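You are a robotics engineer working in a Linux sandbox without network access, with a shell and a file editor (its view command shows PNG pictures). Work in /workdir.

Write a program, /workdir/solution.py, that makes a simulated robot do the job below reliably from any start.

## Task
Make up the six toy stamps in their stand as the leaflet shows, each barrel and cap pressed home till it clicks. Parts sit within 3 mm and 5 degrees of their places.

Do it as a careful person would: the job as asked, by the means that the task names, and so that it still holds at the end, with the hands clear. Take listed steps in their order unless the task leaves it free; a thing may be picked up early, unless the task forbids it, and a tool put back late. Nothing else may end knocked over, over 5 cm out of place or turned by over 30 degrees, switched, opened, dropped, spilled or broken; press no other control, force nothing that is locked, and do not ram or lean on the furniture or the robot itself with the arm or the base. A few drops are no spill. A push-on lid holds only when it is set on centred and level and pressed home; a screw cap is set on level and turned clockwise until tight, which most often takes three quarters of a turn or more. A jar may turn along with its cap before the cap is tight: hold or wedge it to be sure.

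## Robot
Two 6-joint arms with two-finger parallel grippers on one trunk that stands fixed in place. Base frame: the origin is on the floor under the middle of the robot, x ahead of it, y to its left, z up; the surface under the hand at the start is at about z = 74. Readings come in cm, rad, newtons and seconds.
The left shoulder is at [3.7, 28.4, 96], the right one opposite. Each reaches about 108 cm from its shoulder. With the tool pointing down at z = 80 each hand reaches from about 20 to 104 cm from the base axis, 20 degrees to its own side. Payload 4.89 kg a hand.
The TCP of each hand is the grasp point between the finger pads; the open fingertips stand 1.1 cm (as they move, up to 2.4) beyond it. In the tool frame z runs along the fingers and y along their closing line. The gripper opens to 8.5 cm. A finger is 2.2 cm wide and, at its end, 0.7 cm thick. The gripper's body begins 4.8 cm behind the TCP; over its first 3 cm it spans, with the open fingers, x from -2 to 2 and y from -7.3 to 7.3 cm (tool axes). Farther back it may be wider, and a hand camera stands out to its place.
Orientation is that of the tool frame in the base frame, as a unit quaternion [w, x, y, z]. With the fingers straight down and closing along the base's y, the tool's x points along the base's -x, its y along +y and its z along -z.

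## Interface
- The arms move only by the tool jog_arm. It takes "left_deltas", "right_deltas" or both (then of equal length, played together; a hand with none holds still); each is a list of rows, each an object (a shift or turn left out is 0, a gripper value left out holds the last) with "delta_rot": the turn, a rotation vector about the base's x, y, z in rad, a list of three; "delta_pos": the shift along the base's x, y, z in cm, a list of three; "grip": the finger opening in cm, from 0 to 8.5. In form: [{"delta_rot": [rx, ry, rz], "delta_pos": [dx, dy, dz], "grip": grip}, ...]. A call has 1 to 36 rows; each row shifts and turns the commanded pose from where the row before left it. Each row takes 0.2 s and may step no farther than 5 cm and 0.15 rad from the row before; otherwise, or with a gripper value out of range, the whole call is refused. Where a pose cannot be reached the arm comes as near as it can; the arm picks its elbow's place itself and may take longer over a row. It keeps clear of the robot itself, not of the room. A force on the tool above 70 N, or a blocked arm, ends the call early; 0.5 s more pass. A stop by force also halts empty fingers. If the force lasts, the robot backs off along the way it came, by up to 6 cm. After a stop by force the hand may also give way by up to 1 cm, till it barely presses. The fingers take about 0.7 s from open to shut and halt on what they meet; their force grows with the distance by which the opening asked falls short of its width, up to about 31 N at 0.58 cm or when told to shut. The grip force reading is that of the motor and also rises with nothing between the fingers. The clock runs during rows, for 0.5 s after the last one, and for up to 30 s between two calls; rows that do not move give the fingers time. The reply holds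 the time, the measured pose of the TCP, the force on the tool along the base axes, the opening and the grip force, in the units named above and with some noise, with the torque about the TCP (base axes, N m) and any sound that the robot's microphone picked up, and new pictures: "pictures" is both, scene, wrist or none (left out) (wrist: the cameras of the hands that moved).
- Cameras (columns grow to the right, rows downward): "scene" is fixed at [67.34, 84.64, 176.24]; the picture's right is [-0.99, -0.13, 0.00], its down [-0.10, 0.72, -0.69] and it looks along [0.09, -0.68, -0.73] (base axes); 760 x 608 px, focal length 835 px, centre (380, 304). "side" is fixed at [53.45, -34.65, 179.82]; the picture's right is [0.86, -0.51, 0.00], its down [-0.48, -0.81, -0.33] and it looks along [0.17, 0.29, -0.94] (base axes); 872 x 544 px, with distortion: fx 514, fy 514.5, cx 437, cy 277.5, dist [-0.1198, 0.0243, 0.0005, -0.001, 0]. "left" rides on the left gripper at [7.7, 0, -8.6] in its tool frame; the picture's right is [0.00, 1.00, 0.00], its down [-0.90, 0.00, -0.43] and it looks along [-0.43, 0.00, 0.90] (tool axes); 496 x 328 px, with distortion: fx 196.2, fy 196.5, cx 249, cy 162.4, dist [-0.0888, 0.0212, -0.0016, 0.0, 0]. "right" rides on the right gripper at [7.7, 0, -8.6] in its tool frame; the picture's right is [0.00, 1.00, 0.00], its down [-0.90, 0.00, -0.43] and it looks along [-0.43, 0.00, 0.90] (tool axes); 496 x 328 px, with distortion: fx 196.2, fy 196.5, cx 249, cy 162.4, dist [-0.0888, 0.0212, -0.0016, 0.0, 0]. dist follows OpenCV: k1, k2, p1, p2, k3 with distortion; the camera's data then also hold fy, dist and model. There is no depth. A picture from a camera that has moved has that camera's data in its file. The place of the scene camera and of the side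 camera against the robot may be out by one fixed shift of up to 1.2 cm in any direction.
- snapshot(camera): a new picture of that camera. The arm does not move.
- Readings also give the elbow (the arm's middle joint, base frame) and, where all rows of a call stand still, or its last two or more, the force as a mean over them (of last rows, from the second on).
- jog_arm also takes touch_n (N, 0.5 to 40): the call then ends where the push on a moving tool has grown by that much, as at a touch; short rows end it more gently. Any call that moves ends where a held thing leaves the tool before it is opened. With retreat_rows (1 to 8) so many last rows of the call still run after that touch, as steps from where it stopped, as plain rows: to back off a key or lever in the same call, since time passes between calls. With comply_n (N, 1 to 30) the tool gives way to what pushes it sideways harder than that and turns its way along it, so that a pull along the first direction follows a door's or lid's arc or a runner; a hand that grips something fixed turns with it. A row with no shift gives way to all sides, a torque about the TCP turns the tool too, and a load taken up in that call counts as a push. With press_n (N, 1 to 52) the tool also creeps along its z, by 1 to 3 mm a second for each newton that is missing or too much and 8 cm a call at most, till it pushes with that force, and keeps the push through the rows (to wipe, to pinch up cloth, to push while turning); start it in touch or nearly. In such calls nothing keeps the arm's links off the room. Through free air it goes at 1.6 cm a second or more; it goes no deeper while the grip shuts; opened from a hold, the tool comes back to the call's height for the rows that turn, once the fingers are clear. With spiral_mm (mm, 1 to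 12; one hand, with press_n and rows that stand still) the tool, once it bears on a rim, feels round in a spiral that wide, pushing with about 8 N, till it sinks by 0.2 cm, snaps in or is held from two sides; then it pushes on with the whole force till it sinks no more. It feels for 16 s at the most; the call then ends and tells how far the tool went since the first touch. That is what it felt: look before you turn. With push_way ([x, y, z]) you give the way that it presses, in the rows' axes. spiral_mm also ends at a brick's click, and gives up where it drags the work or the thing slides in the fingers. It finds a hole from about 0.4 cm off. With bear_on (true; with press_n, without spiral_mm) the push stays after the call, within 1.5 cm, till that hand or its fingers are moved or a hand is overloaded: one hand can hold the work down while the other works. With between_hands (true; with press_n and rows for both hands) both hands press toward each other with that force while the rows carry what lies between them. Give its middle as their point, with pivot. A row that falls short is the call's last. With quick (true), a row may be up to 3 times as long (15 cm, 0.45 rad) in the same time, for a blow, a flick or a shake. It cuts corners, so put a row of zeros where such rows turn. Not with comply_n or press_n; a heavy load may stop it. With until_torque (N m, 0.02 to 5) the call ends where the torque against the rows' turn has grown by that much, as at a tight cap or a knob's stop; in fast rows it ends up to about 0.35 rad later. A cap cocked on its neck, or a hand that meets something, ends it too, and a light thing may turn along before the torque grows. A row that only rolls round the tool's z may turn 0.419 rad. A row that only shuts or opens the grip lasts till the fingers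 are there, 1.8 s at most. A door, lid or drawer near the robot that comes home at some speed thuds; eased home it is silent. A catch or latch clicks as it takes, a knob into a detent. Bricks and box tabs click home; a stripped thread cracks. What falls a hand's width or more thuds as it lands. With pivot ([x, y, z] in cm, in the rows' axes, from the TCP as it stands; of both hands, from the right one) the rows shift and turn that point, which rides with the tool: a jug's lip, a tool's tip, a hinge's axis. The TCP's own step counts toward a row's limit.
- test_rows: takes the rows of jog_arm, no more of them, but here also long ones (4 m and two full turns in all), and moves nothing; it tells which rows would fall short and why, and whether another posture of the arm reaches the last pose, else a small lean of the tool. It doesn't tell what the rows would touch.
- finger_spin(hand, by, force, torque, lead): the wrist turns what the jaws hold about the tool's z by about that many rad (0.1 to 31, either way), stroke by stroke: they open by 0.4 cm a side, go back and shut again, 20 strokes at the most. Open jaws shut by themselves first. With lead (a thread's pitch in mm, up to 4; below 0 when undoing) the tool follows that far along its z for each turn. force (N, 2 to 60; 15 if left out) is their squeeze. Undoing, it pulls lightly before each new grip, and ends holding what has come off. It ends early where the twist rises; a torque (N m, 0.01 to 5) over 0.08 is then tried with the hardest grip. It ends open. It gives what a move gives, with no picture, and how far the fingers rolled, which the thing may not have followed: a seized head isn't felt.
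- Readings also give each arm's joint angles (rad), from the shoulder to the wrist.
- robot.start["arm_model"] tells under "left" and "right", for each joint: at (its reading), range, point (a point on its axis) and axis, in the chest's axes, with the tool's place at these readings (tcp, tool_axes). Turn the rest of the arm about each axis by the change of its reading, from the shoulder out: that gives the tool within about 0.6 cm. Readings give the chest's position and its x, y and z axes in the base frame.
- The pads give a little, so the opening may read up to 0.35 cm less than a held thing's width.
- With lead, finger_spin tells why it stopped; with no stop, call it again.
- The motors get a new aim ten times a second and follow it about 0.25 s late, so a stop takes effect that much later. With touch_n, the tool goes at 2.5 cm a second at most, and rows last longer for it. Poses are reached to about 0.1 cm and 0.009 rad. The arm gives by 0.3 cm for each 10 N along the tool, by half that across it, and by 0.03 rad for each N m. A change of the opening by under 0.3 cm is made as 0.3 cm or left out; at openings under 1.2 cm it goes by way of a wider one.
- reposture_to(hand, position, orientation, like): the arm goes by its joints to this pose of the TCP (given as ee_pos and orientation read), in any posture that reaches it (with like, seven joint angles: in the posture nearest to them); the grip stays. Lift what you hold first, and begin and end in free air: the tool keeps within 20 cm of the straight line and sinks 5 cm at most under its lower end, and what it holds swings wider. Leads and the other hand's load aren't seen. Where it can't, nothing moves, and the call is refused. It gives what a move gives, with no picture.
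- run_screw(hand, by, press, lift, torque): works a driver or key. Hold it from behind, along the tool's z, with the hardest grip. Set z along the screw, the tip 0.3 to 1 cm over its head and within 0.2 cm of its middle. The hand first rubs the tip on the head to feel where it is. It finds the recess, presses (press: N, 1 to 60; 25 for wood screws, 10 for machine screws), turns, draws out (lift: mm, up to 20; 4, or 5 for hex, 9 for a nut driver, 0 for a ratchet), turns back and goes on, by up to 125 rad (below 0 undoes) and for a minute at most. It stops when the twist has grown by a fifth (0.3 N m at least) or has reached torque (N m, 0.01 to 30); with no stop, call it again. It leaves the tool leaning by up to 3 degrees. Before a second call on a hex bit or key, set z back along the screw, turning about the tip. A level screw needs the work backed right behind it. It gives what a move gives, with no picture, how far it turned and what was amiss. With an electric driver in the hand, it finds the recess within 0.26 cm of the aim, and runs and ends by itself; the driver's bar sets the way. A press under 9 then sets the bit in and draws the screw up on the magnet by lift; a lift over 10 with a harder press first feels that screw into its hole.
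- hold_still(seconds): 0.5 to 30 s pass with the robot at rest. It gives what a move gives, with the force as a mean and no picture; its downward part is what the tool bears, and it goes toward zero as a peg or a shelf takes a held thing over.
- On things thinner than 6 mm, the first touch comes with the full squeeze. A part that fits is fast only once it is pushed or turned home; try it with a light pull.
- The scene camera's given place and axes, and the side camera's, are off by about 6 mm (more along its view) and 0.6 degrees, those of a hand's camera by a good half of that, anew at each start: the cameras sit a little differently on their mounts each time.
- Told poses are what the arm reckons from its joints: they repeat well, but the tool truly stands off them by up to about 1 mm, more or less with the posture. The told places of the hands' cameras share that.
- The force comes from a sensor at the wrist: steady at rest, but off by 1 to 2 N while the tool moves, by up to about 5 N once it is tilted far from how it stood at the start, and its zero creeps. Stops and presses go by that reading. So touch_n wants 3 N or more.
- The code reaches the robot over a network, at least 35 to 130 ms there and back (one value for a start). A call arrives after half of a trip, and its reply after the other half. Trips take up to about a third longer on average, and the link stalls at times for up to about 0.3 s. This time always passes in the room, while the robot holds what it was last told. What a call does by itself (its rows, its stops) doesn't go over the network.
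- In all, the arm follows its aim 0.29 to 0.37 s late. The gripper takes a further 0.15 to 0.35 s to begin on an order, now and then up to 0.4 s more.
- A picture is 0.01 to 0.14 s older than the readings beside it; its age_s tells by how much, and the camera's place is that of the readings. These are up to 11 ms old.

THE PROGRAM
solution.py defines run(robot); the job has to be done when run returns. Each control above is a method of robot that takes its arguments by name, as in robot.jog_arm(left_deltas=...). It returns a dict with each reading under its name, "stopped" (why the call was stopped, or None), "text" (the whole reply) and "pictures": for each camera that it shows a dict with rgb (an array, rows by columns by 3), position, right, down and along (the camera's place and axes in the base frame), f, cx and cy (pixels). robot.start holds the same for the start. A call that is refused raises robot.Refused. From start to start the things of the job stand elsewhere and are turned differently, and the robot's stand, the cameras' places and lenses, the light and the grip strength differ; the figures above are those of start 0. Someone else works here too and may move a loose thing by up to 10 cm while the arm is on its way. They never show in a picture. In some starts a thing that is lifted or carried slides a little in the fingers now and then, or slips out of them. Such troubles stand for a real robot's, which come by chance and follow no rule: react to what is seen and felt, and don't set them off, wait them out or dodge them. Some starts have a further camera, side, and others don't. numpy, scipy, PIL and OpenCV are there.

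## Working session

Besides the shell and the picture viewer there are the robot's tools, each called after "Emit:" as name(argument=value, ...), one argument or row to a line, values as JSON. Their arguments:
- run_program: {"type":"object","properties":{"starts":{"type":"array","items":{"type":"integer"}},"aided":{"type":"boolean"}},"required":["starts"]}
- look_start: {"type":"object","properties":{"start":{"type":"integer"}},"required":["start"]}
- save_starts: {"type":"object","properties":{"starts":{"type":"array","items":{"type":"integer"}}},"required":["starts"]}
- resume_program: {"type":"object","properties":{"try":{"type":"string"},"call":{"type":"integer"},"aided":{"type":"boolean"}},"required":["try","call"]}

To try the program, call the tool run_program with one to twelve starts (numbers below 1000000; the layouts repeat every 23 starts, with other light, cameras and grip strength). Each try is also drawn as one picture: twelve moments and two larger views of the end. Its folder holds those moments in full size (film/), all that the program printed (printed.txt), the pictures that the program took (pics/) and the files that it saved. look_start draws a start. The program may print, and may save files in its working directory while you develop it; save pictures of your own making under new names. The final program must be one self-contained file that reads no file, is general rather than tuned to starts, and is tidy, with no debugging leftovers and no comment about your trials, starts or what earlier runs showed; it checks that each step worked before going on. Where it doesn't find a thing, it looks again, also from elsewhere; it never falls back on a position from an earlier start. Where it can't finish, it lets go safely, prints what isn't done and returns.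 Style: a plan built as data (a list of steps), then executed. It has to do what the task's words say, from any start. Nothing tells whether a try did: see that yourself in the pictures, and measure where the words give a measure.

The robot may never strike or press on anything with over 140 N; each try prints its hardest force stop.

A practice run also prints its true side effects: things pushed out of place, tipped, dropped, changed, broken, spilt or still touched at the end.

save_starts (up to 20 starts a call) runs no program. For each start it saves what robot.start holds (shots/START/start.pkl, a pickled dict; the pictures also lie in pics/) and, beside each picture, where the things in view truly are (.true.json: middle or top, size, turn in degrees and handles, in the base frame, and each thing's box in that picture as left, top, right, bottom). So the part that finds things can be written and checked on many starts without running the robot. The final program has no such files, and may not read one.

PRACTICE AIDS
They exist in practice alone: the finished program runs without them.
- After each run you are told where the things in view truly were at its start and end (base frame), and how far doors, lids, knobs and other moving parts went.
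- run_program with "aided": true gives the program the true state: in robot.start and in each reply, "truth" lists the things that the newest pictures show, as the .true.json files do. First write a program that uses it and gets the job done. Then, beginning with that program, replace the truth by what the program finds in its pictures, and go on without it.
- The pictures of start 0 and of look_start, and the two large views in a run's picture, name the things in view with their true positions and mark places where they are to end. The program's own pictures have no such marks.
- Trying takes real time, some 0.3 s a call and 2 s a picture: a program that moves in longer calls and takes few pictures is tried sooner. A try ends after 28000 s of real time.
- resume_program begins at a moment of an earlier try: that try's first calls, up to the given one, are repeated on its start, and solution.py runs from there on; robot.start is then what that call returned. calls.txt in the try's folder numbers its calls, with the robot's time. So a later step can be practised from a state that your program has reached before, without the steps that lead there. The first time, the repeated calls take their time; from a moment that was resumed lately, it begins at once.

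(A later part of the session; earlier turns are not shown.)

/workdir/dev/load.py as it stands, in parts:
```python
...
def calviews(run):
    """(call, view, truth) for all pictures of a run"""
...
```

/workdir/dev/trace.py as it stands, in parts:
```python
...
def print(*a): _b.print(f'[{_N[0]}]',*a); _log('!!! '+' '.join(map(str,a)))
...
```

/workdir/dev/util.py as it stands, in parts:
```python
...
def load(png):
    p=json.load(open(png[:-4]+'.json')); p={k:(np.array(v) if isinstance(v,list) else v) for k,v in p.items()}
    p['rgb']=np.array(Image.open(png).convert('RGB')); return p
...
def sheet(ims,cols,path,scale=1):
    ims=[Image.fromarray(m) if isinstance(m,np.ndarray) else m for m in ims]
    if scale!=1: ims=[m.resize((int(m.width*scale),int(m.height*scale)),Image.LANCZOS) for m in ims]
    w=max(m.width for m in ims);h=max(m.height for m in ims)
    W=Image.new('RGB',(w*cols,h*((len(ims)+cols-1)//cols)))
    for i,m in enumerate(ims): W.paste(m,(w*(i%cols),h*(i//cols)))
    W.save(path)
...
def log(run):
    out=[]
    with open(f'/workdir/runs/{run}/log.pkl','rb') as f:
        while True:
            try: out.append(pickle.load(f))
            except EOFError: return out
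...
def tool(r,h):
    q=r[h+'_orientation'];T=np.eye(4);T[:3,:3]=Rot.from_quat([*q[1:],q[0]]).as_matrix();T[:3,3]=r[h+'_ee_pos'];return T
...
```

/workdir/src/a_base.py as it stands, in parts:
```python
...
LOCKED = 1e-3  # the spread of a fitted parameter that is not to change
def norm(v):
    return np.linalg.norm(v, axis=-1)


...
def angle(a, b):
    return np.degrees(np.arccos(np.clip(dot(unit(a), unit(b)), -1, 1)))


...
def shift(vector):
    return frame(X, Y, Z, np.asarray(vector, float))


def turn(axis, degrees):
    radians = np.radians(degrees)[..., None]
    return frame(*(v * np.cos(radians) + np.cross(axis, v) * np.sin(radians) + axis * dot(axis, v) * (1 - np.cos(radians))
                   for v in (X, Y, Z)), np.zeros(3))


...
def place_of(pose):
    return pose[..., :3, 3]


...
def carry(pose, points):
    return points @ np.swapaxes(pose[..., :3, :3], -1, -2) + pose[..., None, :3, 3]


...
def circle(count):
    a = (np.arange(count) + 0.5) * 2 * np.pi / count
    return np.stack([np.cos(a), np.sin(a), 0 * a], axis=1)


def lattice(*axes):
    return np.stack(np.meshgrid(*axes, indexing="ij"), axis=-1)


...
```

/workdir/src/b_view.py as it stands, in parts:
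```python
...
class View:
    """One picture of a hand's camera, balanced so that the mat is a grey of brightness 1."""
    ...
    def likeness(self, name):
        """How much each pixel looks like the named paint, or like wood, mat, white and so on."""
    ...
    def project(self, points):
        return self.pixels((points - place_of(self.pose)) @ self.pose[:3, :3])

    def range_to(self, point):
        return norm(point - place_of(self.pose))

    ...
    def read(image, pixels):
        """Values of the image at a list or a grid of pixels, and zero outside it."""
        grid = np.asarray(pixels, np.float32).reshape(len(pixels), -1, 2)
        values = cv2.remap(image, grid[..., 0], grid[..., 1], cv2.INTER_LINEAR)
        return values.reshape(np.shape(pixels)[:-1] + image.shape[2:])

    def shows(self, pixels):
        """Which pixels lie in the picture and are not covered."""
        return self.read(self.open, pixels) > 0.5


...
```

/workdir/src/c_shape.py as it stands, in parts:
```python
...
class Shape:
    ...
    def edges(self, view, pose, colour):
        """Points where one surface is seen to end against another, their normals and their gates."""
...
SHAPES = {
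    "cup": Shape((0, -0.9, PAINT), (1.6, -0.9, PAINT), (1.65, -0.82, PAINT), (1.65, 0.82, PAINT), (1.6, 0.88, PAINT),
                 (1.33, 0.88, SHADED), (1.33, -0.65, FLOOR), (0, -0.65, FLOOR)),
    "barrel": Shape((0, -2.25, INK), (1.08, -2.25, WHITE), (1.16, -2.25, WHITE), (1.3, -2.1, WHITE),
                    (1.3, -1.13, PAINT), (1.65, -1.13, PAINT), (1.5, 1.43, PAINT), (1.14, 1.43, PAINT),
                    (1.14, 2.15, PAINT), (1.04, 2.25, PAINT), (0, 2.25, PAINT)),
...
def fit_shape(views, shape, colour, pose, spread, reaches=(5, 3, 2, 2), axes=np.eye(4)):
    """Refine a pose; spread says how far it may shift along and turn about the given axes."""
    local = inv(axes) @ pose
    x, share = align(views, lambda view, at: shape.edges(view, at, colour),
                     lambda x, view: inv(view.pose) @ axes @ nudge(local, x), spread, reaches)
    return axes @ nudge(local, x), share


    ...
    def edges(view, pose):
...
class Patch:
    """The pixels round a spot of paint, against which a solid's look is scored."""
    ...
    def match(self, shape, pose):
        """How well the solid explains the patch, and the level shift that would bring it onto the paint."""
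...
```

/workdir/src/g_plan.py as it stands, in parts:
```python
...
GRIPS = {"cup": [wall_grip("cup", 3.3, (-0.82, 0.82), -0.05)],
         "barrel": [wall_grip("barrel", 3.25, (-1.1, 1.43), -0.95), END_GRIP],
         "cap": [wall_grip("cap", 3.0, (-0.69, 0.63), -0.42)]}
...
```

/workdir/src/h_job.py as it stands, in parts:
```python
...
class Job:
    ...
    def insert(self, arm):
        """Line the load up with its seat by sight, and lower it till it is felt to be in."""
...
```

Emit:
run_program(
  starts=[1,2,3,4],
  aided=true,
)

```text
start 1: the program ran to its end; ended at 861 s after 342 calls; force stops 0; side effects: none; picture: runs/013_start1/film.png
truly, at the start (base frame, cm): red dust cup middle [79.2, 27.8, 75.5], turned 114.0 degrees; orange dust cup middle [71.2, 8.7, 75.5], turned -142.0 degrees; yellow dust cup middle [71.0, -5.0, 75.5], turned 41.0 degrees; green dust cup middle [86.3, 22.8, 75.5], turned 11.0 degrees; blue dust cup middle [70.7, 30.0, 75.5], turned -48.0 degrees; purple dust cup middle [96.3, 16.3, 75.5], turned -86.0 degrees; red stamp barrel middle [83.2, -31.7, 76.2], turned 142.0 degrees; red picture cap middle [71.5, 20.5, 75.3], turned -116.0 degrees; orange stamp barrel middle [83.8, -16.4, 76.2], turned 174.0 degrees; orange picture cap middle [97.2, 3.1, 75.3], turned -13.0 degrees; yellow stamp barrel middle [91.3, -15.0, 76.2], turned -24.0 degrees; yellow picture cap middle [89.9, 13.5, 75.3], turned 35.0 degrees; green stamp barrel middle [94.9, -7.6, 76.2], turned -60.0 degrees; green picture cap middle [96.2, -35.8, 75.1], turned -9.0 degrees; blue stamp barrel middle [92.5, 22.3, 76.2], turned 102.0 degrees; blue picture cap middle [77.6, -14.6, 75.3], turned 3.0 degrees
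truly, at the end (base frame, cm): red dust cup middle [87.8, 6.3, 77.5], turned 90.0 degrees; orange dust cup middle [87.8, 0.1, 77.5], turned -142.0 degrees; yellow dust cup middle [87.7, -6.0, 77.5], turned 0.0 degrees; green dust cup middle [81.6, 6.3, 77.5], turned 0.0 degrees; blue dust cup middle [81.6, 0.2, 77.5], turned -71.0 degrees; purple dust cup middle [81.5, -6.0, 77.5], turned -99.0 degrees; red stamp barrel middle [87.8, 6.3, 79.6], turned -82.0 degrees; red picture cap middle [87.8, 6.3, 81.7], turned -90.0 degrees; orange stamp barrel middle [87.8, 0.1, 79.6], turned 119.0 degrees; orange picture cap middle [87.8, 0.1, 81.7], turned -17.0 degrees; yellow stamp barrel middle [87.7, -6.0, 79.6], turned -179.0 degrees; yellow picture cap middle [87.7, -6.0, 81.7], turned -17.0 degrees; green stamp barrel middle [94.7, -7.7, 76.2], turned -121.0 degrees; green picture cap middle [96.2, -35.8, 75.1], turned -10.0 degrees; blue stamp barrel middle [92.3, 22.2, 76.2], turned 162.0 degrees; blue picture cap middle [77.6, -14.6, 75.3], turned 3.0 degrees
[81] yellow cup: the yellow cup, or something beside it, has moved
[308] green barrel: there is no room to take the green barrel
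[314] green barrel: there is no room to take the green barrel
[321] green barrel: there is no room to take the green barrel
[327] green barrel: there is no room to take the green barrel
[334] green barrel: there is no room to take the green barrel
[340] green barrel: there is no room to take the green barrel
[341] not done: barrel green

start 2: the program ran to its end; ended at 1089 s after 395 calls; force stops 0; side effects: none; picture: runs/013_start2/film.png
truly, at the start (base frame, cm): red dust cup middle [76.7, 25.8, 75.5], turned 92.0 degrees; orange dust cup middle [77.5, 10.2, 75.5], turned -90.0 degrees; yellow dust cup middle [64.5, -35.0, 75.5], turned -52.0 degrees; green dust cup middle [77.3, 18.9, 75.5], turned 50.0 degrees; blue dust cup middle [70.7, 25.7, 75.5], turned 156.0 degrees; purple dust cup middle [84.9, 17.9, 75.5], turned 22.0 degrees; red stamp barrel middle [80.4, -53.8, 75.6], turned -76.0 degrees; red picture cap middle [66.6, 2.9, 75.3], turned -167.0 degrees; orange stamp barrel middle [92.5, -3.3, 76.2], turned -124.0 degrees; orange picture cap middle [70.9, -21.3, 75.3], turned -163.0 degrees; yellow stamp barrel middle [88.4, -25.0, 76.2], turned -166.0 degrees; yellow picture cap middle [83.5, 26.7, 75.3], turned -74.0 degrees; green stamp barrel middle [81.4, -25.1, 76.2], turned 138.0 degrees; green picture cap middle [91.7, -18.9, 75.3], turned -121.0 degrees; blue stamp barrel middle [64.6, 12.0, 76.2], turned -62.0 degrees; blue picture cap middle [91.9, -39.5, 75.3], turned -13.0 degrees
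truly, at the end (base frame, cm): red dust cup middle [83.0, 1.4, 77.5], turned 83.0 degrees; orange dust cup middle [83.0, -4.8, 77.5], turned -121.0 degrees; yellow dust cup middle [82.9, -11.0, 77.5], turned -80.0 degrees; green dust cup middle [77.3, 18.9, 75.5], turned 50.0 degrees; blue dust cup middle [70.7, 25.7, 75.5], turned 156.0 degrees; purple dust cup middle [84.9, 17.9, 75.5], turned 22.0 degrees; red stamp barrel middle [83.0, 1.4, 79.6], turned 43.0 degrees; red picture cap middle [66.6, 2.9, 75.3], turned -167.0 degrees; orange stamp barrel middle [83.0, -4.8, 79.6], turned 172.0 degrees; orange picture cap middle [70.9, -21.3, 75.3], turned -163.0 degrees; yellow stamp barrel middle [73.9, -28.8, 76.2], turned -143.0 degrees; yellow picture cap middle [83.5, 26.7, 75.3], turned -74.0 degrees; green stamp barrel middle [81.3, -25.2, 76.2], turned -165.0 degrees; green picture cap middle [91.7, -18.9, 75.3], turned -121.0 degrees; blue stamp barrel middle [64.5, 12.0, 76.2], turned -121.0 degrees; blue picture cap middle [91.9, -39.5, 75.3], turned -13.0 degrees
[198] yellow barrel: the yellow barrel did not go into its seat
[236] yellow barrel: the yellow barrel did not go into its seat
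[274] yellow barrel: the yellow barrel did not go into its seat
[312] yellow barrel: the yellow barrel did not go into its seat
[350] yellow barrel: the yellow barrel did not go into its seat
[388] yellow barrel: the yellow barrel did not go into its seat
[394] not done: barrel yellow

start 3: the program ran to its end; ended at 1222 s after 506 calls; force stops 0; side effects: none; picture: runs/013_start3/film.png
truly, at the start (base frame, cm): red dust cup middle [76.7, 13.6, 75.5], turned 81.0 degrees; orange dust cup middle [66.2, -5.6, 75.5], turned -29.0 degrees; yellow dust cup middle [87.6, -47.8, 75.5], turned 8.0 degrees; green dust cup middle [91.8, 12.6, 75.5], turned 41.0 degrees; blue dust cup middle [75.9, 5.2, 75.5], turned -26.0 degrees; purple dust cup middle [67.2, 3.5, 75.5], turned 126.0 degrees; red stamp barrel middle [81.8, -43.1, 76.2], turned -42.0 degrees; red picture cap middle [82.5, -1.0, 75.3], turned 176.0 degrees; orange stamp barrel middle [66.5, -21.2, 76.2], turned 62.0 degrees; orange picture cap middle [65.2, -26.9, 75.3], turned -139.0 degrees; yellow stamp barrel middle [72.8, -47.5, 76.2], turned -56.0 degrees; yellow picture cap middle [66.6, 16.0, 75.3], turned 94.0 degrees; green stamp barrel middle [95.1, -52.2, 75.6], turned -57.0 degrees; green picture cap middle [92.3, -19.5, 75.3], turned -159.0 degrees; blue stamp barrel middle [74.5, -2.1, 76.2], turned -2.0 degrees; blue picture cap middle [63.9, -39.9, 75.3], turned -84.0 degrees
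truly, at the end (base frame, cm): red dust cup middle [82.8, -8.5, 77.5], turned 63.0 degrees; orange dust cup middle [82.8, -14.8, 77.5], turned -54.0 degrees; yellow dust cup middle [82.8, -21.0, 77.5], turned 37.0 degrees; green dust cup middle [76.6, -8.6, 77.5], turned 19.0 degrees; blue dust cup middle [76.6, -14.8, 77.5], turned -49.0 degrees; purple dust cup middle [76.6, -21.0, 77.5], turned 103.0 degrees; red stamp barrel middle [82.8, -8.5, 79.6], turned -169.0 degrees; red picture cap middle [82.8, -8.5, 81.7], turned -90.0 degrees; orange stamp barrel middle [82.8, -14.8, 79.6], turned -123.0 degrees; orange picture cap middle [82.8, -14.8, 81.7], turned -126.0 degrees; yellow stamp barrel middle [82.8, -21.0, 79.6], turned -157.0 degrees; yellow picture cap middle [82.8, -21.0, 81.7], turned 54.0 degrees; green stamp barrel middle [76.6, -8.6, 79.6], turned 63.0 degrees; green picture cap middle [76.6, -8.6, 81.7], turned -155.0 degrees; blue stamp barrel middle [76.6, -14.8, 79.6], turned -157.0 degrees; blue picture cap middle [63.9, -39.9, 75.3], turned -84.0 degrees
[401] green cap: the green cap is not seen upright on its seat
[430] green cap: the green cap was not found
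[438] green cap: the green cap did not click and stands -0.11 cm off its height
[446] green cap: the green cap did not click and stands -0.15 cm off its height
[475] green cap: the green cap was not found
[504] green cap: the green cap was not found
[505] not done: cap green

start 4: the program ran to its end; ended at 985 s after 409 calls; force stops 0; side effects: none; picture: runs/013_start4/film.png
truly, at the start (base frame, cm): red dust cup middle [71.1, 14.1, 75.5], turned 145.0 degrees; orange dust cup middle [92.3, 4.1, 75.5], turned 145.0 degrees; yellow dust cup middle [86.4, -37.1, 75.5], turned -100.0 degrees; green dust cup middle [65.1, 13.0, 75.5], turned -46.0 degrees; blue dust cup middle [74.8, 6.7, 75.5], turned -25.0 degrees; purple dust cup middle [93.1, 12.9, 75.5], turned -134.0 degrees; red stamp barrel middle [63.8, -33.0, 76.2], turned -125.0 degrees; red picture cap middle [80.4, 7.7, 75.3], turned -44.0 degrees; orange stamp barrel middle [89.5, -10.4, 76.2], turned -121.0 degrees; orange picture cap middle [70.2, -17.2, 75.3], turned 12.0 degrees; yellow stamp barrel middle [91.5, -17.3, 76.2], turned -86.0 degrees; yellow picture cap middle [68.9, 7.6, 75.3], turned -13.0 degrees; green stamp barrel middle [83.1, -56.4, 75.6], turned -104.0 degrees; green picture cap middle [88.2, -43.3, 75.3], turned 46.0 degrees; blue stamp barrel middle [67.4, 1.0, 76.2], turned 5.0 degrees; blue picture cap middle [93.5, -33.2, 75.3], turned -9.0 degrees
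truly, at the end (base frame, cm): red dust cup middle [82.8, -3.5, 77.5], turned 147.0 degrees; orange dust cup middle [82.8, -9.8, 77.5], turned 126.0 degrees; yellow dust cup middle [82.8, -15.9, 77.5], turned -91.0 degrees; green dust cup middle [76.6, -3.5, 77.5], turned -57.0 degrees; blue dust cup middle [76.6, -9.8, 77.5], turned -49.0 degrees; purple dust cup middle [76.6, -15.9, 77.5], turned -159.0 degrees; red stamp barrel middle [82.8, -3.5, 79.6], turned -85.0 degrees; red picture cap middle [82.8, -3.5, 81.7], turned -90.0 degrees; orange stamp barrel middle [82.8, -9.8, 79.6], turned -164.0 degrees; orange picture cap middle [82.8, -9.8, 81.7], turned 18.0 degrees; yellow stamp barrel middle [82.8, -15.9, 79.6], turned -137.0 degrees; yellow picture cap middle [82.8, -15.9, 81.7], turned -18.0 degrees; green stamp barrel middle [79.1, -6.4, 78.9], turned -180.0 degrees; green picture cap middle [88.2, -43.3, 75.3], turned 46.0 degrees; blue stamp barrel middle [67.4, 1.0, 76.2], turned 5.0 degrees; blue picture cap middle [93.5, -33.2, 75.3], turned -9.0 degrees
[50] red cup: the fingers shut to 2.5 cm, which is not the width of the red cup
[333] green barrel: the green barrel is no longer between the fingers
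[355] green barrel: the green barrel is not seen upright on its seat
[386] green barrel: the green barrel was not found
[393] green barrel: there is no room to take the green barrel
[400] green barrel: there is no room to take the green barrel
[407] green barrel: there is no room to take the green barrel
[408] not done: barrel green
```

```bash
cd /workdir; cat > dev/tr.sh <<'EOF'
#!/bin/bash
# tr.sh run from to
sed -e 's/stopped in row/row/; s/(left hand)//; s/(right hand)//; s/: the force on the tool changed by as much[^"'"'"']*//' /workdir/runs/$1/trace.txt | awk -v a=$2 -v b=$3 -F'[][]' '$2>=a && $2<=b' | cut -c1-${4:-190}
EOF
chmod +x dev/tr.sh; dev/tr.sh 013_start2 165 204; echo; dev/tr.sh 013_start3 385 447; echo; dev/tr.sh 013_start4 44 53;  dev/tr.sh 013_start4 320 394
```

```text
[165] inspect: orange barrel [82.92, -4.78, 79.55] tilt 0.0 ax -75 x 0.1 off [0.13, 0.06, -0.0]
[167]    right {'touch_n': 24} z 84.22 F [-0.2, -0.3, 3.0] w 0.0 ['heard: snap', 'row 24 ']
[168] fit: ===== orange barrel done t=180.8,433.8 cpu 31
[170] find: yellow barrel 0.89 [88.42, -25.14, 76.18] tilt 93.4 ax -168 x 12.0
[170] plan: 0.6 right w3.25 lean -48 tilt 45 roll -9 stop None
[173]    right {'touch_n': 5} z 77.30 F [0.5, -1.0, 0.8] w 4.3 []
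[177] load: yellow barrel d [-0.05, 0.01, -0.01] rot [-0.0, 1.2, -0.0] world [82.82, -17.07, 83.04] tilt 1.2 ax -59 x 108.3
[177] find_seat: [0.06, -0.03, -0.0]
[180]    right {'touch_n': 4} z 82.22 F [0.3, -0.2, 1.2] w 3.25 ['row 7 ']
[181]    right {'touch_n': 6} z 82.21 F [0.3, -0.1, 0.7] w 3.25 ['row 5 ']
[184] load: yellow barrel d [-0.04, 0.0, 0.02] rot [0.0, 0.5, 0.0] world [82.84, -17.03, 83.04] tilt 0.6 ax -11 x 108.0
[184] find_seat: [0.05, -0.03, -0.0]
[187]    right {'touch_n': 4} z 82.22 F [0.3, -0.7, 1.6] w 3.25 ['row 8 ']
[188]    right {'touch_n': 6} z 82.22 F [0.3, -0.9, 1.4] w 3.25 ['row 4 ']
[189]    right {'press_n': 8, 'spiral_mm': 3, 'push_way': [0, 0, -1]} z 82.20 F [-1.8, -0.1, 6.7] w 3.25 ['the right tool went since the first touch: [0.02, 0.32, 0.0]']
[192] load: yellow barrel d [-0.01, -0.01, -0.01] rot [0.1, 0.0, 0.1] world [82.87, -17.06, 83.05] tilt 0.1 ax -92 x 108.2
[192] find_seat: [0.08, 0.04, -0.0]
[195]    right {'touch_n': 4} z 82.22 F [0.5, -0.4, 1.1] w 3.25 ['row 8 ']
[196]    right {'touch_n': 6} z 82.22 F [0.8, -0.5, 1.4] w 3.25 ['row 4 ']
[197]    right {'press_n': 8, 'spiral_mm': 3, 'push_way': [0, 0, -1]} z 82.21 F [-3.0, -1.8, 9.0] w 3.25 ['the right tool went since the first touch: [0.01, 0.37, -0.01]']
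[198] !!! yellow barrel: the yellow barrel did not go into its seat
[200] load: yellow barrel d [-0.01, 0.02, -0.01] rot [0.0, -0.3, 0.0] world [82.83, -10.59, 86.85] tilt 0.3 ax 85 x 108.3
[202]    right {'touch_n': 4} z 77.20 F [0.7, 0.0, 1.9] w 3.25 ['row 14 ']

[385] find: green cap 0.85 [92.19, -19.45, 75.24] tilt 1.4 ax -4 x 3.3
[385] plan: 0.1 right w3.0 lean 6 tilt 5 roll -10 stop None
[388]    right {'touch_n': 5} z 77.21 F [-0.1, -0.7, -0.3] w 4.0 []
[392] load: green cap d [-0.1, -0.05, -0.06] rot [-0.1, 0.3, 0.0] world [79.69, -8.62, 85.23] tilt 0.6 ax -6 x 0.2
[392] find_seat: [-0.16, 0.04, -0.0]
[395]    right {'touch_n': 4} z 84.11 F [-0.2, -0.6, 0.0] w 3.05 ['row 11 ']
[396]    right {'touch_n': 6} z 83.67 F [-0.4, -0.9, 2.4] w 3.05 ['row 10 ']
[397]    right {'touch_n': 16} z 83.15 F [1.3, -0.6, 1.6] w 2.95 ['heard: snap', 'row 16 ']
[401] inspect: green cap None
[401] !!! green cap: the green cap is not seen upright on its seat
[404] inspect: green cap None
[430] !!! green cap: the green cap was not found
[433] inspect: green cap [76.48, -8.54, 81.69] tilt 0.0 ax 101 x -65.4 off [-0.13, 0.09, -0.01]
[435]    right {'touch_n': 24} z 84.67 F [-0.9, -0.7, 3.0] w 0.0 ['row 24 ']
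[437]    right {'touch_n': 36} z 84.70 F [-2.0, -0.5, 4.1] w 0.0 ['row 27 ']
[438] !!! green cap: the green cap did not click and stands -0.11 cm off its height
[441] inspect: green cap [76.57, -8.52, 81.69] tilt 0.0 ax 5 x -65.2 off [-0.04, 0.11, -0.01]
[443]    right {'touch_n': 24} z 84.70 F [-1.5, 0.0, 3.1] w 0.0 ['row 25 ']
[445]    right {'touch_n': 36} z 84.66 F [-1.8, -1.2, 3.9] w 0.0 ['row 29 ']
[446] !!! green cap: the green cap did not click and stands -0.15 cm off its height

[45] find: red cup 0.87 [71.1, 14.11, 75.5] tilt 0.0 ax -121 x 0.0
[45] plan: 0.2 left w3.3 lean 6 tilt 6 roll -0 stop None
[48]    left {'touch_n': 5} z 77.90 F [-0.4, -0.7, 0.2] w 4.32 []
[50] !!! red cup: the fingers shut to 2.5 cm, which is not the width of the red cup
[53] inspect: red cup None
[324] inspect: purple cup [76.57, -15.94, 77.5] tilt 0.0 ax 0 x 0.1 off [-0.06, -0.0, -0.0]
[324] fit: ===== purple cup done t=785.1,789.9 cpu 43
[326] find: green barrel 0.75 [83.11, -56.44, 75.58] tilt 93.4 ax 170 x -9.6
[326] plan: 7.0 right w4.5 lean 0 tilt 24 roll -94 stop [74.0, 6.0, 76.0]
[329]    right {'touch_n': 5} z 76.75 F [-0.9, 1.6, 0.7] w 5.47 []
[332] load: green barrel d [0.01, 0.01, 0.01] rot [0.0, -0.0, -0.0] world [83.11, -56.4, 80.08] tilt 93.7 ax 171 x -6.1
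[333]    right {} z 82.46 F [-0.4, 1.0, 0.9] w 3.61 ['row 8 : the held thing left the tool; the commanded ']
[333] !!! green barrel: the green barrel is no longer between the fingers
[336] inspect: green barrel None
[340] find: green barrel 0.62 [84.72, -48.38, 75.58] tilt 93.4 ax 170 x -9.8
[340] plan: 5.2 right w3.25 lean -54 tilt 39 roll -5 stop None
[343]    right {'touch_n': 5} z 76.74 F [-1.1, -0.7, 2.2] w 4.28 []
[347] load: green barrel d [0.07, 0.0, 0.63] rot [0.3, 22.4, 0.2] world [70.73, 0.35, 82.73] tilt 22.6 ax 109 x -71.6
[347] find_seat: [-0.07, 0.15, -0.0]
[350]    right {'touch_n': 4} z 82.28 F [-1.5, 1.3, 3.3] w 3.24 ['row 13 ']
[351]    right {'touch_n': 6} z 82.28 F [-1.3, 1.1, 3.6] w 3.24 ['row 5 ']
[355] inspect: green barrel None
[355] !!! green barrel: the green barrel is not seen upright on its seat
[358] inspect: green barrel None
[386] !!! green barrel: the green barrel was not found
[389] inspect: green barrel None
[393] find: green barrel 0.83 [79.14, -6.3, 78.83] tilt 96.0 ax -90 x 97.6
[393] !!! green barrel: there is no room to take the green barrel
```

```bash
cd /workdir; cat > dev/pics.py <<'EOF'
import sys; sys.path.insert(0,'/workdir/dev')
from util import *
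ims=[]
for a in sys.argv[1:]:
    run,calls=a.split(':'); L=log(run)
    for i in calls.split(','):
        r=L[int(i)][2]; ims.append(list(r['pictures'].values())[0]['rgb'])
sheet(ims,3 if len(ims)>4 else 2,'/workdir/v/a.png',1 if len(ims)>4 else 1.4)
EOF
python dev/pics.py 013_start2:172,177 013_start3:392,401,404 013_start4:47,332,342,347,355,393 013_start1:308
python - <<'EOF'
import sys; sys.path.insert(0,'/workdir/dev')
from util import *
def tr(run,name,calls):
    L=log(run)
    for i in calls:
        r=L[i][2]; print(run,i,[(t['centre'],t['tilt'],t['yaw']) for t in r.get('truth',[]) if t['name']==name])
tr('013_start4','red dust cup',[45,47,53])
tr('013_start4','green stamp barrel',[332,336,342,347,355])
tr('013_start2','yellow stamp barrel',[177,184])
tr('013_start3','green picture cap',[387,392,401])
L=log('013_start2')
for i in (179,180,181,189): r=L[i][2]; print(i,r['right_ee_pos'],r['right_ft_force'],r['right_torque'],r['right_orientation'])
L=log('013_start3')
for i in (394,395,396,397,398): r=L[i][2]; print(i,r['right_ee_pos'],r['right_ft_force'],r['right_torque'],r['right_orientation'])
print(log('013_start4')[333][2]['stopped'])
EOF
```

```text
013_start4 45 [([71.1, 14.1, 75.5], 0, 145.0)]
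013_start4 47 [([71.1, 14.1, 75.5], 0, 145.0)]
013_start4 53 [([79.8, 13.1, 75.5], 0, 143.0)]
013_start4 332 [([83.1, -56.4, 80.1], 94, -104.0)]
013_start4 336 [([84.7, -48.4, 75.6], 94, 78.0)]
013_start4 342 [([84.7, -48.4, 75.6], 94, 78.0)]
013_start4 347 [([70.6, 0.9, 83.1], 0, -133.0)]
013_start4 355 [([79.1, -6.4, 78.9], 94, -180.0)]
013_start2 177 [([82.8, -17.1, 83.0], 1, -80.0)]
013_start2 184 [([82.8, -17.1, 83.1], 1, -80.0)]
013_start3 387 [([92.3, -19.5, 75.3], 0, -159.0)]
013_start3 392 [([79.6, -8.6, 85.4], 2, -162.0)]
013_start3 401 [([76.6, -8.6, 81.7], 0, -155.0)]
179 [83.27, -12.14, 82.67] [0.2, -0.5, 0.4] [0.0, 0.07, -0.08] [-0.323, 0.539, 0.742, 0.234]
180 [83.29, -12.15, 82.22] [0.3, -0.2, 1.2] [-0.04, 0.08, -0.06] [-0.323, 0.539, 0.742, 0.234]
181 [83.28, -12.12, 82.21] [0.3, -0.1, 0.7] [-0.05, 0.09, -0.08] [-0.319, 0.539, 0.743, 0.235]
189 [83.24, -11.82, 82.2] [-1.8, -0.1, 6.7] [0.03, 0.1, -0.09] [-0.316, 0.545, 0.741, 0.233]
394 [76.42, -8.58, 85.03] [0.1, -0.6, -0.1] [0.07, 0.01, 0.02] [0.055, -0.101, 0.993, 0.007]
395 [76.46, -8.5, 84.11] [-0.2, -0.6, 0.0] [0.06, -0.05, -0.01] [0.055, -0.101, 0.993, 0.007]
396 [76.49, -8.53, 83.67] [-0.4, -0.9, 2.4] [0.08, -0.12, 0.02] [0.055, -0.101, 0.993, 0.007]
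397 [76.54, -8.51, 83.15] [1.3, -0.6, 1.6] [0.09, -0.22, -0.01] [0.058, -0.101, 0.993, 0.007]
398 [76.45, -8.52, 83.06] [0.0, -0.7, -0.3] [0.06, 0.02, -0.01] [0.053, -0.101, 0.993, 0.006]
stopped in row 8 (right hand): the held thing left the tool; the commanded pose is now the measured one
```

View /workdir/v/a.png

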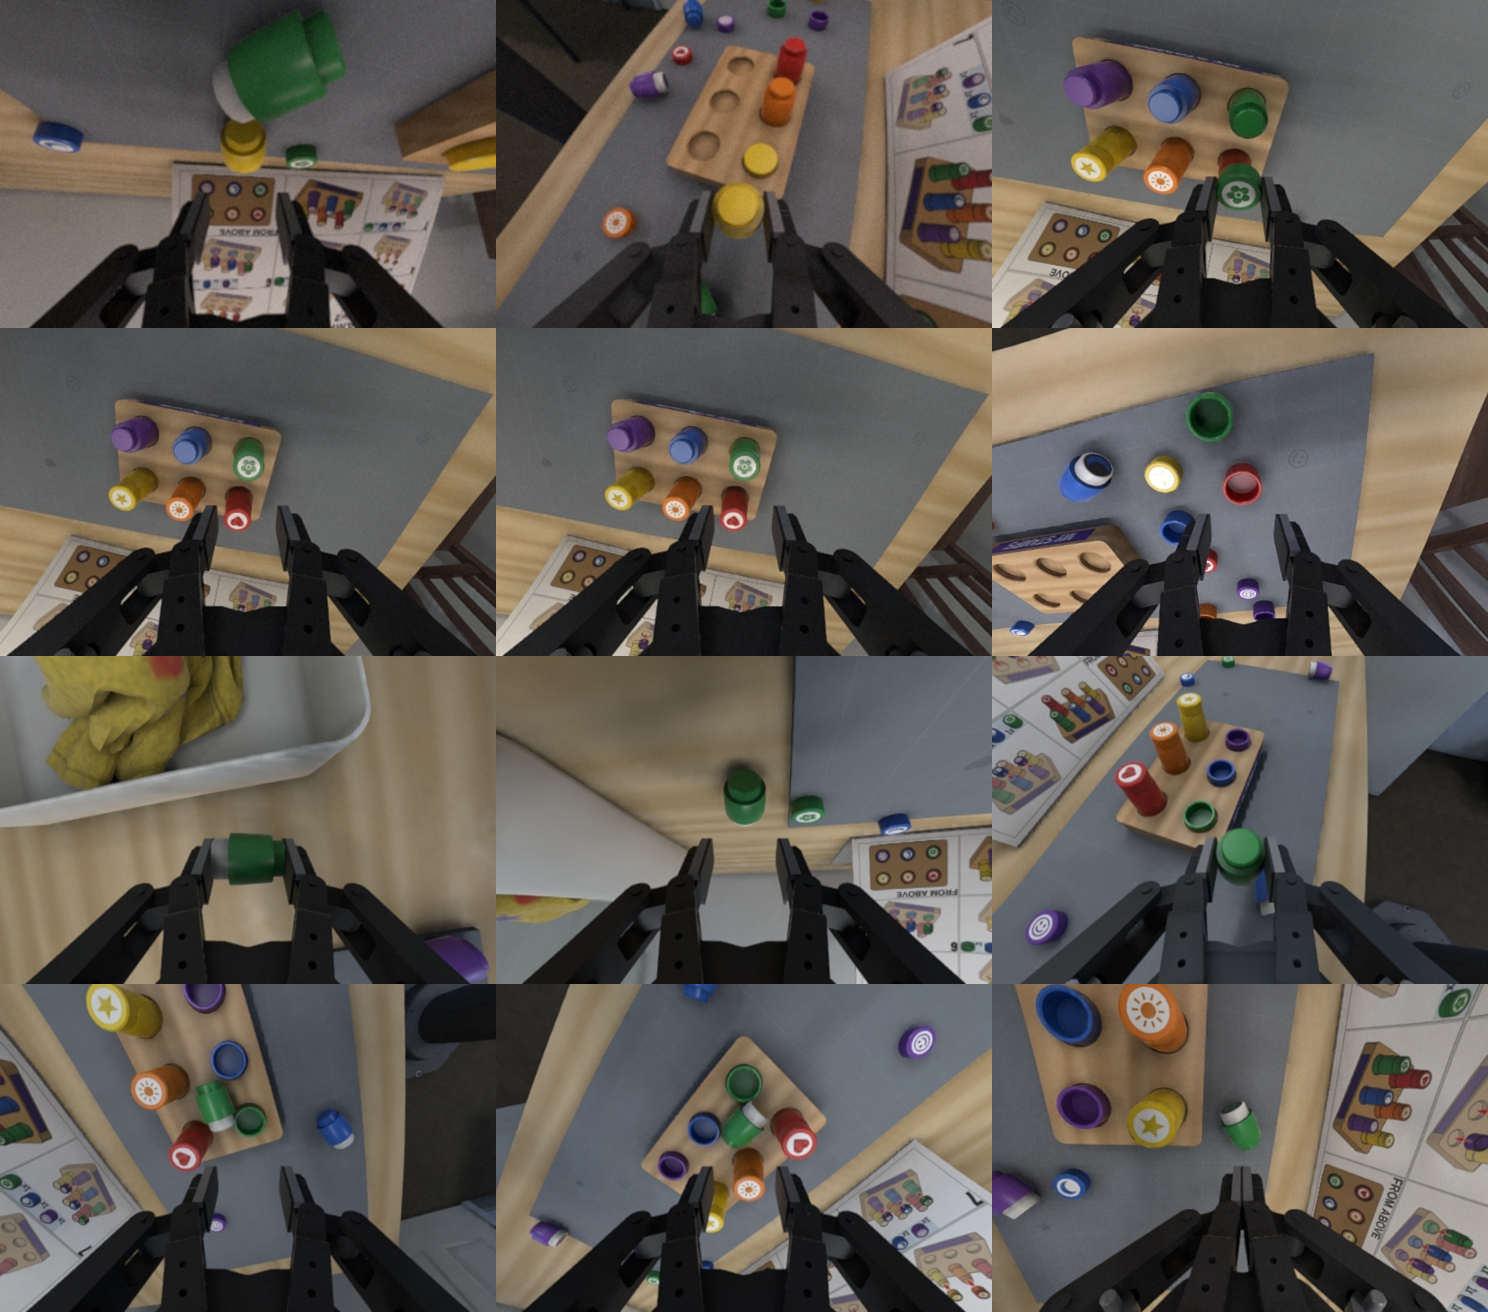

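```bash
cd /workdir; dev/tr.sh 013_start2 72 112 | grep -v touch_n; cat > dev/t_cup.py <<'EOF'
exec(open('/workdir/dev/load.py').read())
out=[];ims=[]
for run in sys.argv[1:]:
    for i,v,T in calviews(run):
        for t in T or []:
            c=t['name'].split()[0]; C=np.array(t['centre'])
            if t['name'].endswith('cup') and 15<v.range_to(C)<40 and angle(place_of(v.pose)-C,Z)<50 and (t['tilt']<15 or t['tilt']>165):
                if any(o is not t and norm(np.array(o['centre'])[:2]-C[:2])<1 for o in T) or (C[2]>77 and c=='purple'): continue
                if C[2]>77 and any(o['centre'][2]>79 for o in T if 'cup' not in o['name']) and t['tilt']<15: continue
                if not v.shows(v.project(C+circle(12)*1.9)).all(): continue
                pose,sh=fit_shape([v],SHAPES['cup'],c,shift(C)@turn(Y,180),[.3,.3,.05,LOCKED,LOCKED,LOCKED])
                st=np.linspace(-1.7,1.7,35)
                rgb=v.read(v.rgb,v.project(place_of(pose)+lattice(st,st,[.9])[:,:,0]))
                out.append((run,i,c,t['tilt']>90,rgb,v.range_to(C),angle(place_of(v.pose)-C,Z)))
pickle.dump(out,open('dev/cupset.pkl','wb')); print(len(out),sum(o[3] for o in out))
EOF
OMP_NUM_THREADS=1 python dev/t_cup.py 013_start2 013_start1 013_start3 013_start4 012_start0 005_start5 005_start6 005_start8 005_start11 005_start12 005_start16 005_start18
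python - <<'EOF'
import sys; sys.path.insert(0,'/workdir/dev')
from util import *
D=pickle.load(open('dev/cupset.pkl','rb'))
st=np.linspace(-1.7,1.7,35); r=np.hypot(*np.meshgrid(st,st))
def stat(rgb):
    v=np.log(rgb.max(2)+.02); out=[]
    out.append(v[r<1.4].std())
    f=v-cv2.GaussianBlur(v*(r<1.45),(0,0),3)/np.maximum(cv2.GaussianBlur((r<1.45)*1.,(0,0),3),1e-3); out.append(f[r<1.4].std())
    return out
S=np.array([stat(o[4])+[o[3],o[5]] for o in D])
for near in (1,0):
  for inv in (0,1):
    m=(S[:,2]==inv)&((S[:,3]<24)==near); print('near',near,'inv',inv,m.sum(),np.percentile(S[m,0],[0,2,10,50,90,100]).round(3),np.percentile(S[m,1],[0,2,10,50,90,100]).round(3))
up=[i for i in np.argsort(S[:,1]) if not D[i][3]][:24]; dn=[i for i in np.argsort(-S[:,1]) if D[i][3]][:12]
sheet([np.clip(D[i][4]*110,0,255).astype('u1') for i in up+dn],12,'v/a.png',3)
EOF
```

```text
[75] inspect: orange cup [82.84, -4.89, 77.5] tilt 0.0 ax 162 x 0.1 off [0.05, -0.05, -0.0]
[75] fit: ===== orange cup done t=175.6,72.7 cpu 21
[80] find: yellow cup 0.82 [64.54, -34.98, 75.57] tilt 175.1 ax -127 x 179.9
[80] plan: 8.6 right w3.3 lean -132 tilt 43 roll -49 stop [74.0, -29.0, 76.0]
[86] load: yellow cup d [0.04, -0.0, 0.0] rot [-0.0, -2.5, 0.0] world [64.59, -35.07, 79.98] tilt 177.2 ax -102 x 179.8
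[92] find: yellow cup 0.75 [73.99, -28.82, 76.25] tilt 90.0 ax 141 x -38.6
[92] plan: 2.1 right w3.3 lean -42 tilt 48 roll 40 stop None
[99] load: yellow cup d [-0.09, 0.01, -0.08] rot [0.0, 0.5, 0.0] world [82.83, -17.08, 81.0] tilt 0.8 ax -79 x 120.1
[99] find_seat: [-0.0, 0.01, 0.0]
[106] inspect: yellow cup [82.83, -10.97, 77.49] tilt 0.0 ax -117 x 0.1 off [0.03, 0.02, -0.01]
[106] fit: ===== yellow cup done t=180.8,259.1 cpu 25
[108] find: red barrel 0.72 [80.37, -53.74, 75.58] tilt 93.4 ax 16 x -164.3
[108] plan: 7.2 right w4.5 lean 0 tilt 12 roll 58 stop [74.0, -29.0, 76.0]
619 27
near 1 inv 0 254 [0.124 0.146 0.168 0.245 0.338 0.526] [0.083 0.096 0.104 0.124 0.162 0.227]
near 1 inv 1 26 [0.011 0.011 0.012 0.014 0.03  0.033] [0.006 0.006 0.007 0.007 0.009 0.01 ]
near 0 inv 0 338 [0.128 0.148 0.175 0.233 0.315 0.456] [0.072 0.08  0.089 0.112 0.142 0.295]
near 0 inv 1 1 [0.011 0.011 0.011 0.011 0.011 0.011] [0.008 0.008 0.008 0.008 0.008 0.008]
```

View /workdir/v/a.png

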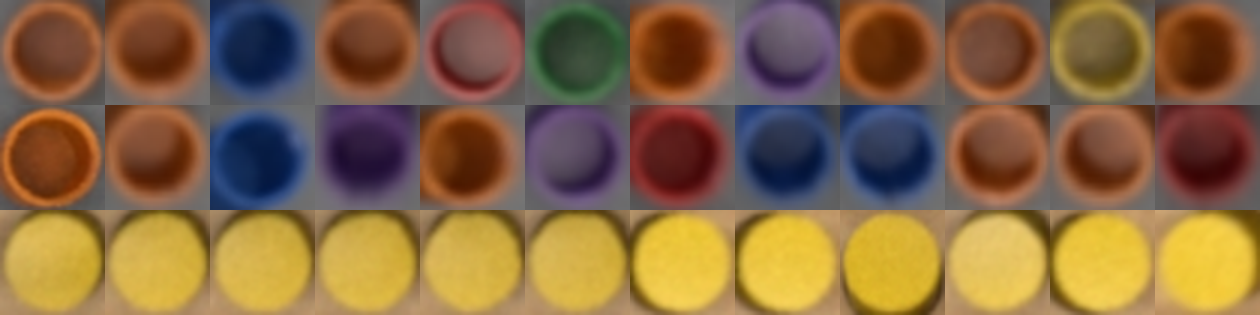

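```bash
cd /workdir; cat > dev/loads.py <<'EOF'
import sys,re; sys.path.insert(0,'/workdir/dev')
from util import *
np.set_printoptions(suppress=True,precision=2)
thr=float(sys.argv[1]); E=[]
for run in sys.argv[2:]:
    L=log(run); plan=''
    for line in open(f'/workdir/runs/{run}/trace.txt'):
        if 'plan:' in line: plan=re.search(r'w\S+ lean \S+',line)[0]
        m=re.match(r'\[(\d+)\] load: (\w+) (\w+) d (\[.*?\]) rot (\[.*?\]) world (\[.*?\]) tilt (\S+)',line)
        if m:
            r=L[int(m[1])][2]; h=list(r['pictures'])[0]; T=tool(r,h)
            t=[t for t in r.get('truth',[]) if t['name'].startswith(m[2]) and t['name'].endswith(m[3])]
            if not t: continue
            d=np.array(eval(m[4])); e=T[:3,:3].T@(np.array(t[0]['centre'])-eval(m[6]))
            E.append((m[3]+('+' if 'lean -' not in plan else '-'),e,d+e,t[0]['tilt']-float(m[7])))
            if np.linalg.norm(d+e)>thr or np.linalg.norm(e)>thr or abs(t[0]['tilt']-float(m[7]))>3: print(run,m[1],m[2],m[3],plan,'fit d',d,'true d',d+e,'rot',m[5],'tilt',m[7],t[0]['tilt'])
for k in sorted(set(e[0] for e in E)):
    e=np.array([np.r_[x[1],x[2]] for x in E if x[0]==k]); print(k,len(e),'err',np.median(e[:,:3],0),e[:,:3].std(0),'true d',np.median(e[:,3:],0),e[:,3:].std(0))
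EOF
python dev/loads.py 0.2 012_start0 013_start{1,2,3,4}; grep -h "touch_n': 16" runs/01[23]*/trace.txt | cut -c1-110 | head -30
```

```text
012_start0 52 red cup w3.3 lean 12 fit d [-0.02 -0.03  0.05] true d [ 0.06 -0.06 -0.13] rot [0.0, 0.4, -0.0] tilt 0.2 0
012_start0 216 yellow cap w3.0 lean 6 fit d [-0.06 -0.07  0.02] true d [ 0.05  0.02 -0.15] rot [-0.0, 0.8, 1.0] tilt 0.8 2
012_start0 284 green barrel w3.25 lean -48 fit d [-0.05 -0.07  0.04] true d [-0.23 -0.02  0.11] rot [-0.0, 1.6, -0.0] tilt 1.4 1
013_start1 116 red barrel w3.25 lean -48 fit d [ 0.48 -0.02 -0.1 ] true d [ 0.13 -0.03  0.01] rot [-0.1, 16.8, -0.1] tilt 16.6 1
013_start1 123 red barrel w3.25 lean -48 fit d [-0.   -0.01 -0.01] true d [-0.3   0.    0.08] rot [0.0, 0.1, 0.0] tilt 0.2 17
013_start1 148 orange barrel w3.25 lean 48 fit d [ 0.15 -0.01  0.14] true d [ 0.25 -0.07  0.08] rot [-0.0, -0.8, 0.0] tilt 0.7 0
013_start1 180 yellow barrel w3.25 lean 48 fit d [-0.38 -0.01  0.46] true d [-0.2   0.    0.08] rot [-0.1, -2.2, 0.1] tilt 1.8 0
013_start1 187 yellow barrel w3.25 lean 48 fit d [ 0.01 -0.   -0.01] true d [ 0.25 -0.01 -0.43] rot [-0.0, 0.1, 0.0] tilt 0.2 2
013_start1 249 yellow cap w3.0 lean 18 fit d [-0.17 -0.04  0.01] true d [ 0.02 -0.07 -0.12] rot [0.0, 0.7, -0.0] tilt 0.6 0
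013_start2 86 yellow cup w3.3 lean -132 fit d [ 0.04 -0.    0.  ] true d [ 0.09  0.03 -0.08] rot [-0.0, -2.5, 0.0] tilt 177.2 1
013_start2 99 yellow cup w3.3 lean -42 fit d [-0.09  0.01 -0.08] true d [-0.09 -0.08 -0.21] rot [0.0, 0.5, 0.0] tilt 0.8 179
013_start2 149 orange barrel w3.25 lean 54 fit d [-0.35  0.01  0.42] true d [ 0.01 -0.03 -0.01] rot [0.2, -3.3, -0.2] tilt 3.0 0
013_start2 156 orange barrel w3.25 lean 54 fit d [ 0.02  0.   -0.02] true d [ 0.4  -0.07 -0.43] rot [0.0, -0.0, -0.0] tilt 0.3 3
013_start3 115 red barrel w3.25 lean 48 fit d [-0.01 -0.03 -0.01] true d [-0.2  -0.1  -0.07] rot [-0.0, -0.1, 0.0] tilt 0.1 0
013_start3 155 yellow barrel w3.25 lean 48 fit d [-0.06 -0.03 -0.09] true d [-0.24 -0.14 -0.07] rot [-0.1, -0.5, 0.1] tilt 0.6 1
013_start3 392 green cap w3.0 lean 6 fit d [-0.1  -0.05 -0.06] true d [-0.03 -0.01 -0.24] rot [-0.1, 0.3, 0.0] tilt 0.6 2
013_start4 117 red barrel w3.25 lean -48 fit d [-0.9  -0.01  1.15] true d [-0.11  0.01 -0.04] rot [-0.0, -7.4, -0.0] tilt 7.5 3
013_start4 179 yellow barrel w3.25 lean 48 fit d [-0.16 -0.01  0.38] true d [ 0.07  0.01 -0.08] rot [0.1, -1.7, -0.1] tilt 1.7 0
013_start4 186 yellow barrel w3.25 lean 48 fit d [-0.02  0.    0.02] true d [ 0.17 -0.09 -0.39] rot [0.0, -0.1, -0.0] tilt 0.3 2
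013_start4 347 green barrel w3.25 lean -54 fit d [0.07 0.   0.63] true d [ 0.04 -0.05 -0.04] rot [0.3, 22.4, 0.2] tilt 22.6 0
barrel+ 26 err [-0.01 -0.01 -0.06] [0.15 0.05 0.17] true d [-0.04 -0.02 -0.03] [0.15 0.05 0.14]
barrel- 30 err [ 0.   -0.06 -0.06] [0.18 0.04 0.24] true d [-0.01 -0.05 -0.05] [0.09 0.04 0.06]
cap+ 14 err [ 0.06 -0.   -0.11] [0.05 0.06 0.03] true d [-0.01 -0.04 -0.07] [0.05 0.05 0.07]
cap- 1 err [ 0.07  0.01 -0.16] [0. 0. 0.] true d [ 0.06 -0.02 -0.14] [0. 0. 0.]
cup+ 28 err [ 0.03 -0.01 -0.05] [0.07 0.05 0.04] true d [ 0.02 -0.03 -0.02] [0.07 0.06 0.06]
cup- 2 err [ 0.03 -0.03 -0.11] [0.02 0.06 0.03] true d [ 0.   -0.02 -0.15] [0.09 0.05 0.07]
[184]    left {'touch_n': 16} z 83.78 F [0.5, 0.0, 3.2] w 2.96 ['heard: snap', 'stopped in row 12 (left hand):
[203]    right {'touch_n': 16} z 83.66 F [0.2, -0.4, 2.7] w 3.04 ['heard: snap', 'stopped in row 13 (right han
[220]    right {'touch_n': 16} z 83.67 F [-0.3, -0.1, 1.3] w 3.04 ['heard: snap', 'stopped in row 13 (right ha
[351]    right {'touch_n': 16} z 83.80 F [-1.9, 1.1, 2.3] w 3.0 ['heard: snap', 'stopped in row 12 (right hand
[371]    right {'touch_n': 16} z 83.55 F [0.0, 0.1, 2.4] w 3.04 ['heard: snap', 'stopped in row 12 (right hand
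[407]    left {'touch_n': 16} z 83.86 F [-1.4, 0.5, 3.5] w 3.04 ['heard: snap', 'stopped in row 13 (left hand)
[213]    left {'touch_n': 16} z 83.69 F [1.4, 0.3, 2.2] w 2.96 ['heard: snap', 'stopped in row 13 (left hand):
[236]    left {'touch_n': 16} z 83.87 F [0.6, -0.2, 1.5] w 3.01 ['heard: snap', 'stopped in row 13 (left hand)
[253]    left {'touch_n': 16} z 83.79 F [1.1, 0.6, 2.5] w 2.96 ['heard: snap', 'stopped in row 13 (left hand):
[179]    right {'touch_n': 16} z 83.38 F [1.3, -0.3, 1.4] w 2.95 ['heard: snap', 'stopped in row 15 (right han
[206]    right {'touch_n': 16} z 83.36 F [-0.4, 0.2, 1.8] w 2.95 ['heard: snap', 'stopped in row 13 (right han
[233]    right {'touch_n': 16} z 83.09 F [0.1, -0.3, 1.9] w 2.95 ['heard: snap', 'stopped in row 18 (right han
[397]    right {'touch_n': 16} z 83.15 F [1.3, -0.6, 1.6] w 2.95 ['heard: snap', 'stopped in row 16 (right han
[212]    left {'touch_n': 16} z 83.71 F [0.1, -1.2, 2.0] w 3.04 ['heard: snap', 'stopped in row 13 (left hand)
[230]    right {'touch_n': 16} z 83.70 F [-0.2, 0.5, 3.0] w 2.97 ['heard: snap', 'stopped in row 12 (right han
[257]    right {'touch_n': 16} z 83.67 F [-0.7, 0.3, 2.6] w 2.97 ['heard: snap', 'stopped in row 12 (right han
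```

```bash
cd /workdir; cat > dev/mk_hand.py <<'EOF'
exec(open('/workdir/dev/load.py').read())
import re,os
f='dev/handset.pkl'; out=pickle.load(open(f,'rb')) if os.path.exists(f) else []
for run in sys.argv[1:]:
    loads={}
    for line in open(f'/workdir/runs/{run}/trace.txt'):
        if 'plan:' in line: m=re.search(r'w(\S+) lean (\S+)',line); w,lean=float(m[1]),float(m[2]); first=True
        m=re.match(r'\[(\d+)\] load: (\w+) (\w+)',line)
        if m and first: loads[int(m[1])]=(m[2],m[3],w,lean); first=False
    for i,v,T in calviews(run):
        if i in loads:
            c,k,w,lean=loads[i]
            if w==4.5: continue
            hold=GRIPS[k][0].holds[int(round((lean+174)/6))]
            t=[t for t in T if t['name'].startswith(c) and t['name'].endswith(k)]
            if t and k=='cup' and run=='013_start2' and c=='yellow': continue
            v.maps={}
            out.append(dict(run=run,call=i,colour=c,kind=k,lean=lean,pose=inv(hold),truth=t[0] if t else None,view=v.__dict__))
pickle.dump(out,open(f,'wb')); print(len(out))
EOF
OMP_NUM_THREADS=1 python dev/mk_hand.py 012_start0 013_start{1,2,3,4}
cat > dev/t_hand0.py <<'EOF'
exec(open('/workdir/dev/load.py').read())
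D=pickle.load(open('dev/handset.pkl','rb')); ims=[]
for d in D:
    v=View.__new__(View); v.__dict__=d['view']
    if d['kind']!='barrel': continue
    P=v.tool@d['pose']; sh=SHAPES['barrel']; pose,share=fit_shape([v],sh,d['colour'],P,[.1,.05,.1,.5,2,.5],axes=v.tool)
    m=Patch(v,d['colour'],place_of(P)).match(sh,pose)[0]
    u,w=v.project(place_of(P)).round().astype(int)
    a=cv2.resize(v.raw[w-50:w+50,u-40:u+40],None,fx=2,fy=2,interpolation=cv2.INTER_CUBIC)
    l=cv2.resize(np.dstack([v.likeness(d['colour']),v.likeness('white'),1-v.open*1.])[w-50:w+50,u-40:u+40]*255,None,fx=2,fy=2).astype('u1')
    pts,n,g=sh.edges(v,inv(v.pose)@pose,d['colour'])
    for p in v.project(carry(pose,pts)): x,y=((p-[u-40,w-50])*2+.5).round().astype(int); l[y,x]=255
    cv2.putText(a,f"{m:.2f} {share:.2f} {d['lean']:.0f}",(2,12),0,.45,(255,255,255))
    ims.append((.7*m+.3*share,np.hstack([a,l])))
ims.sort(key=lambda x:x[0]); sheet([i[1] for i in ims[:20]],4,'v/a.png')
EOF
OMP_NUM_THREADS=1 python dev/t_hand0.py
```

```text
74
```

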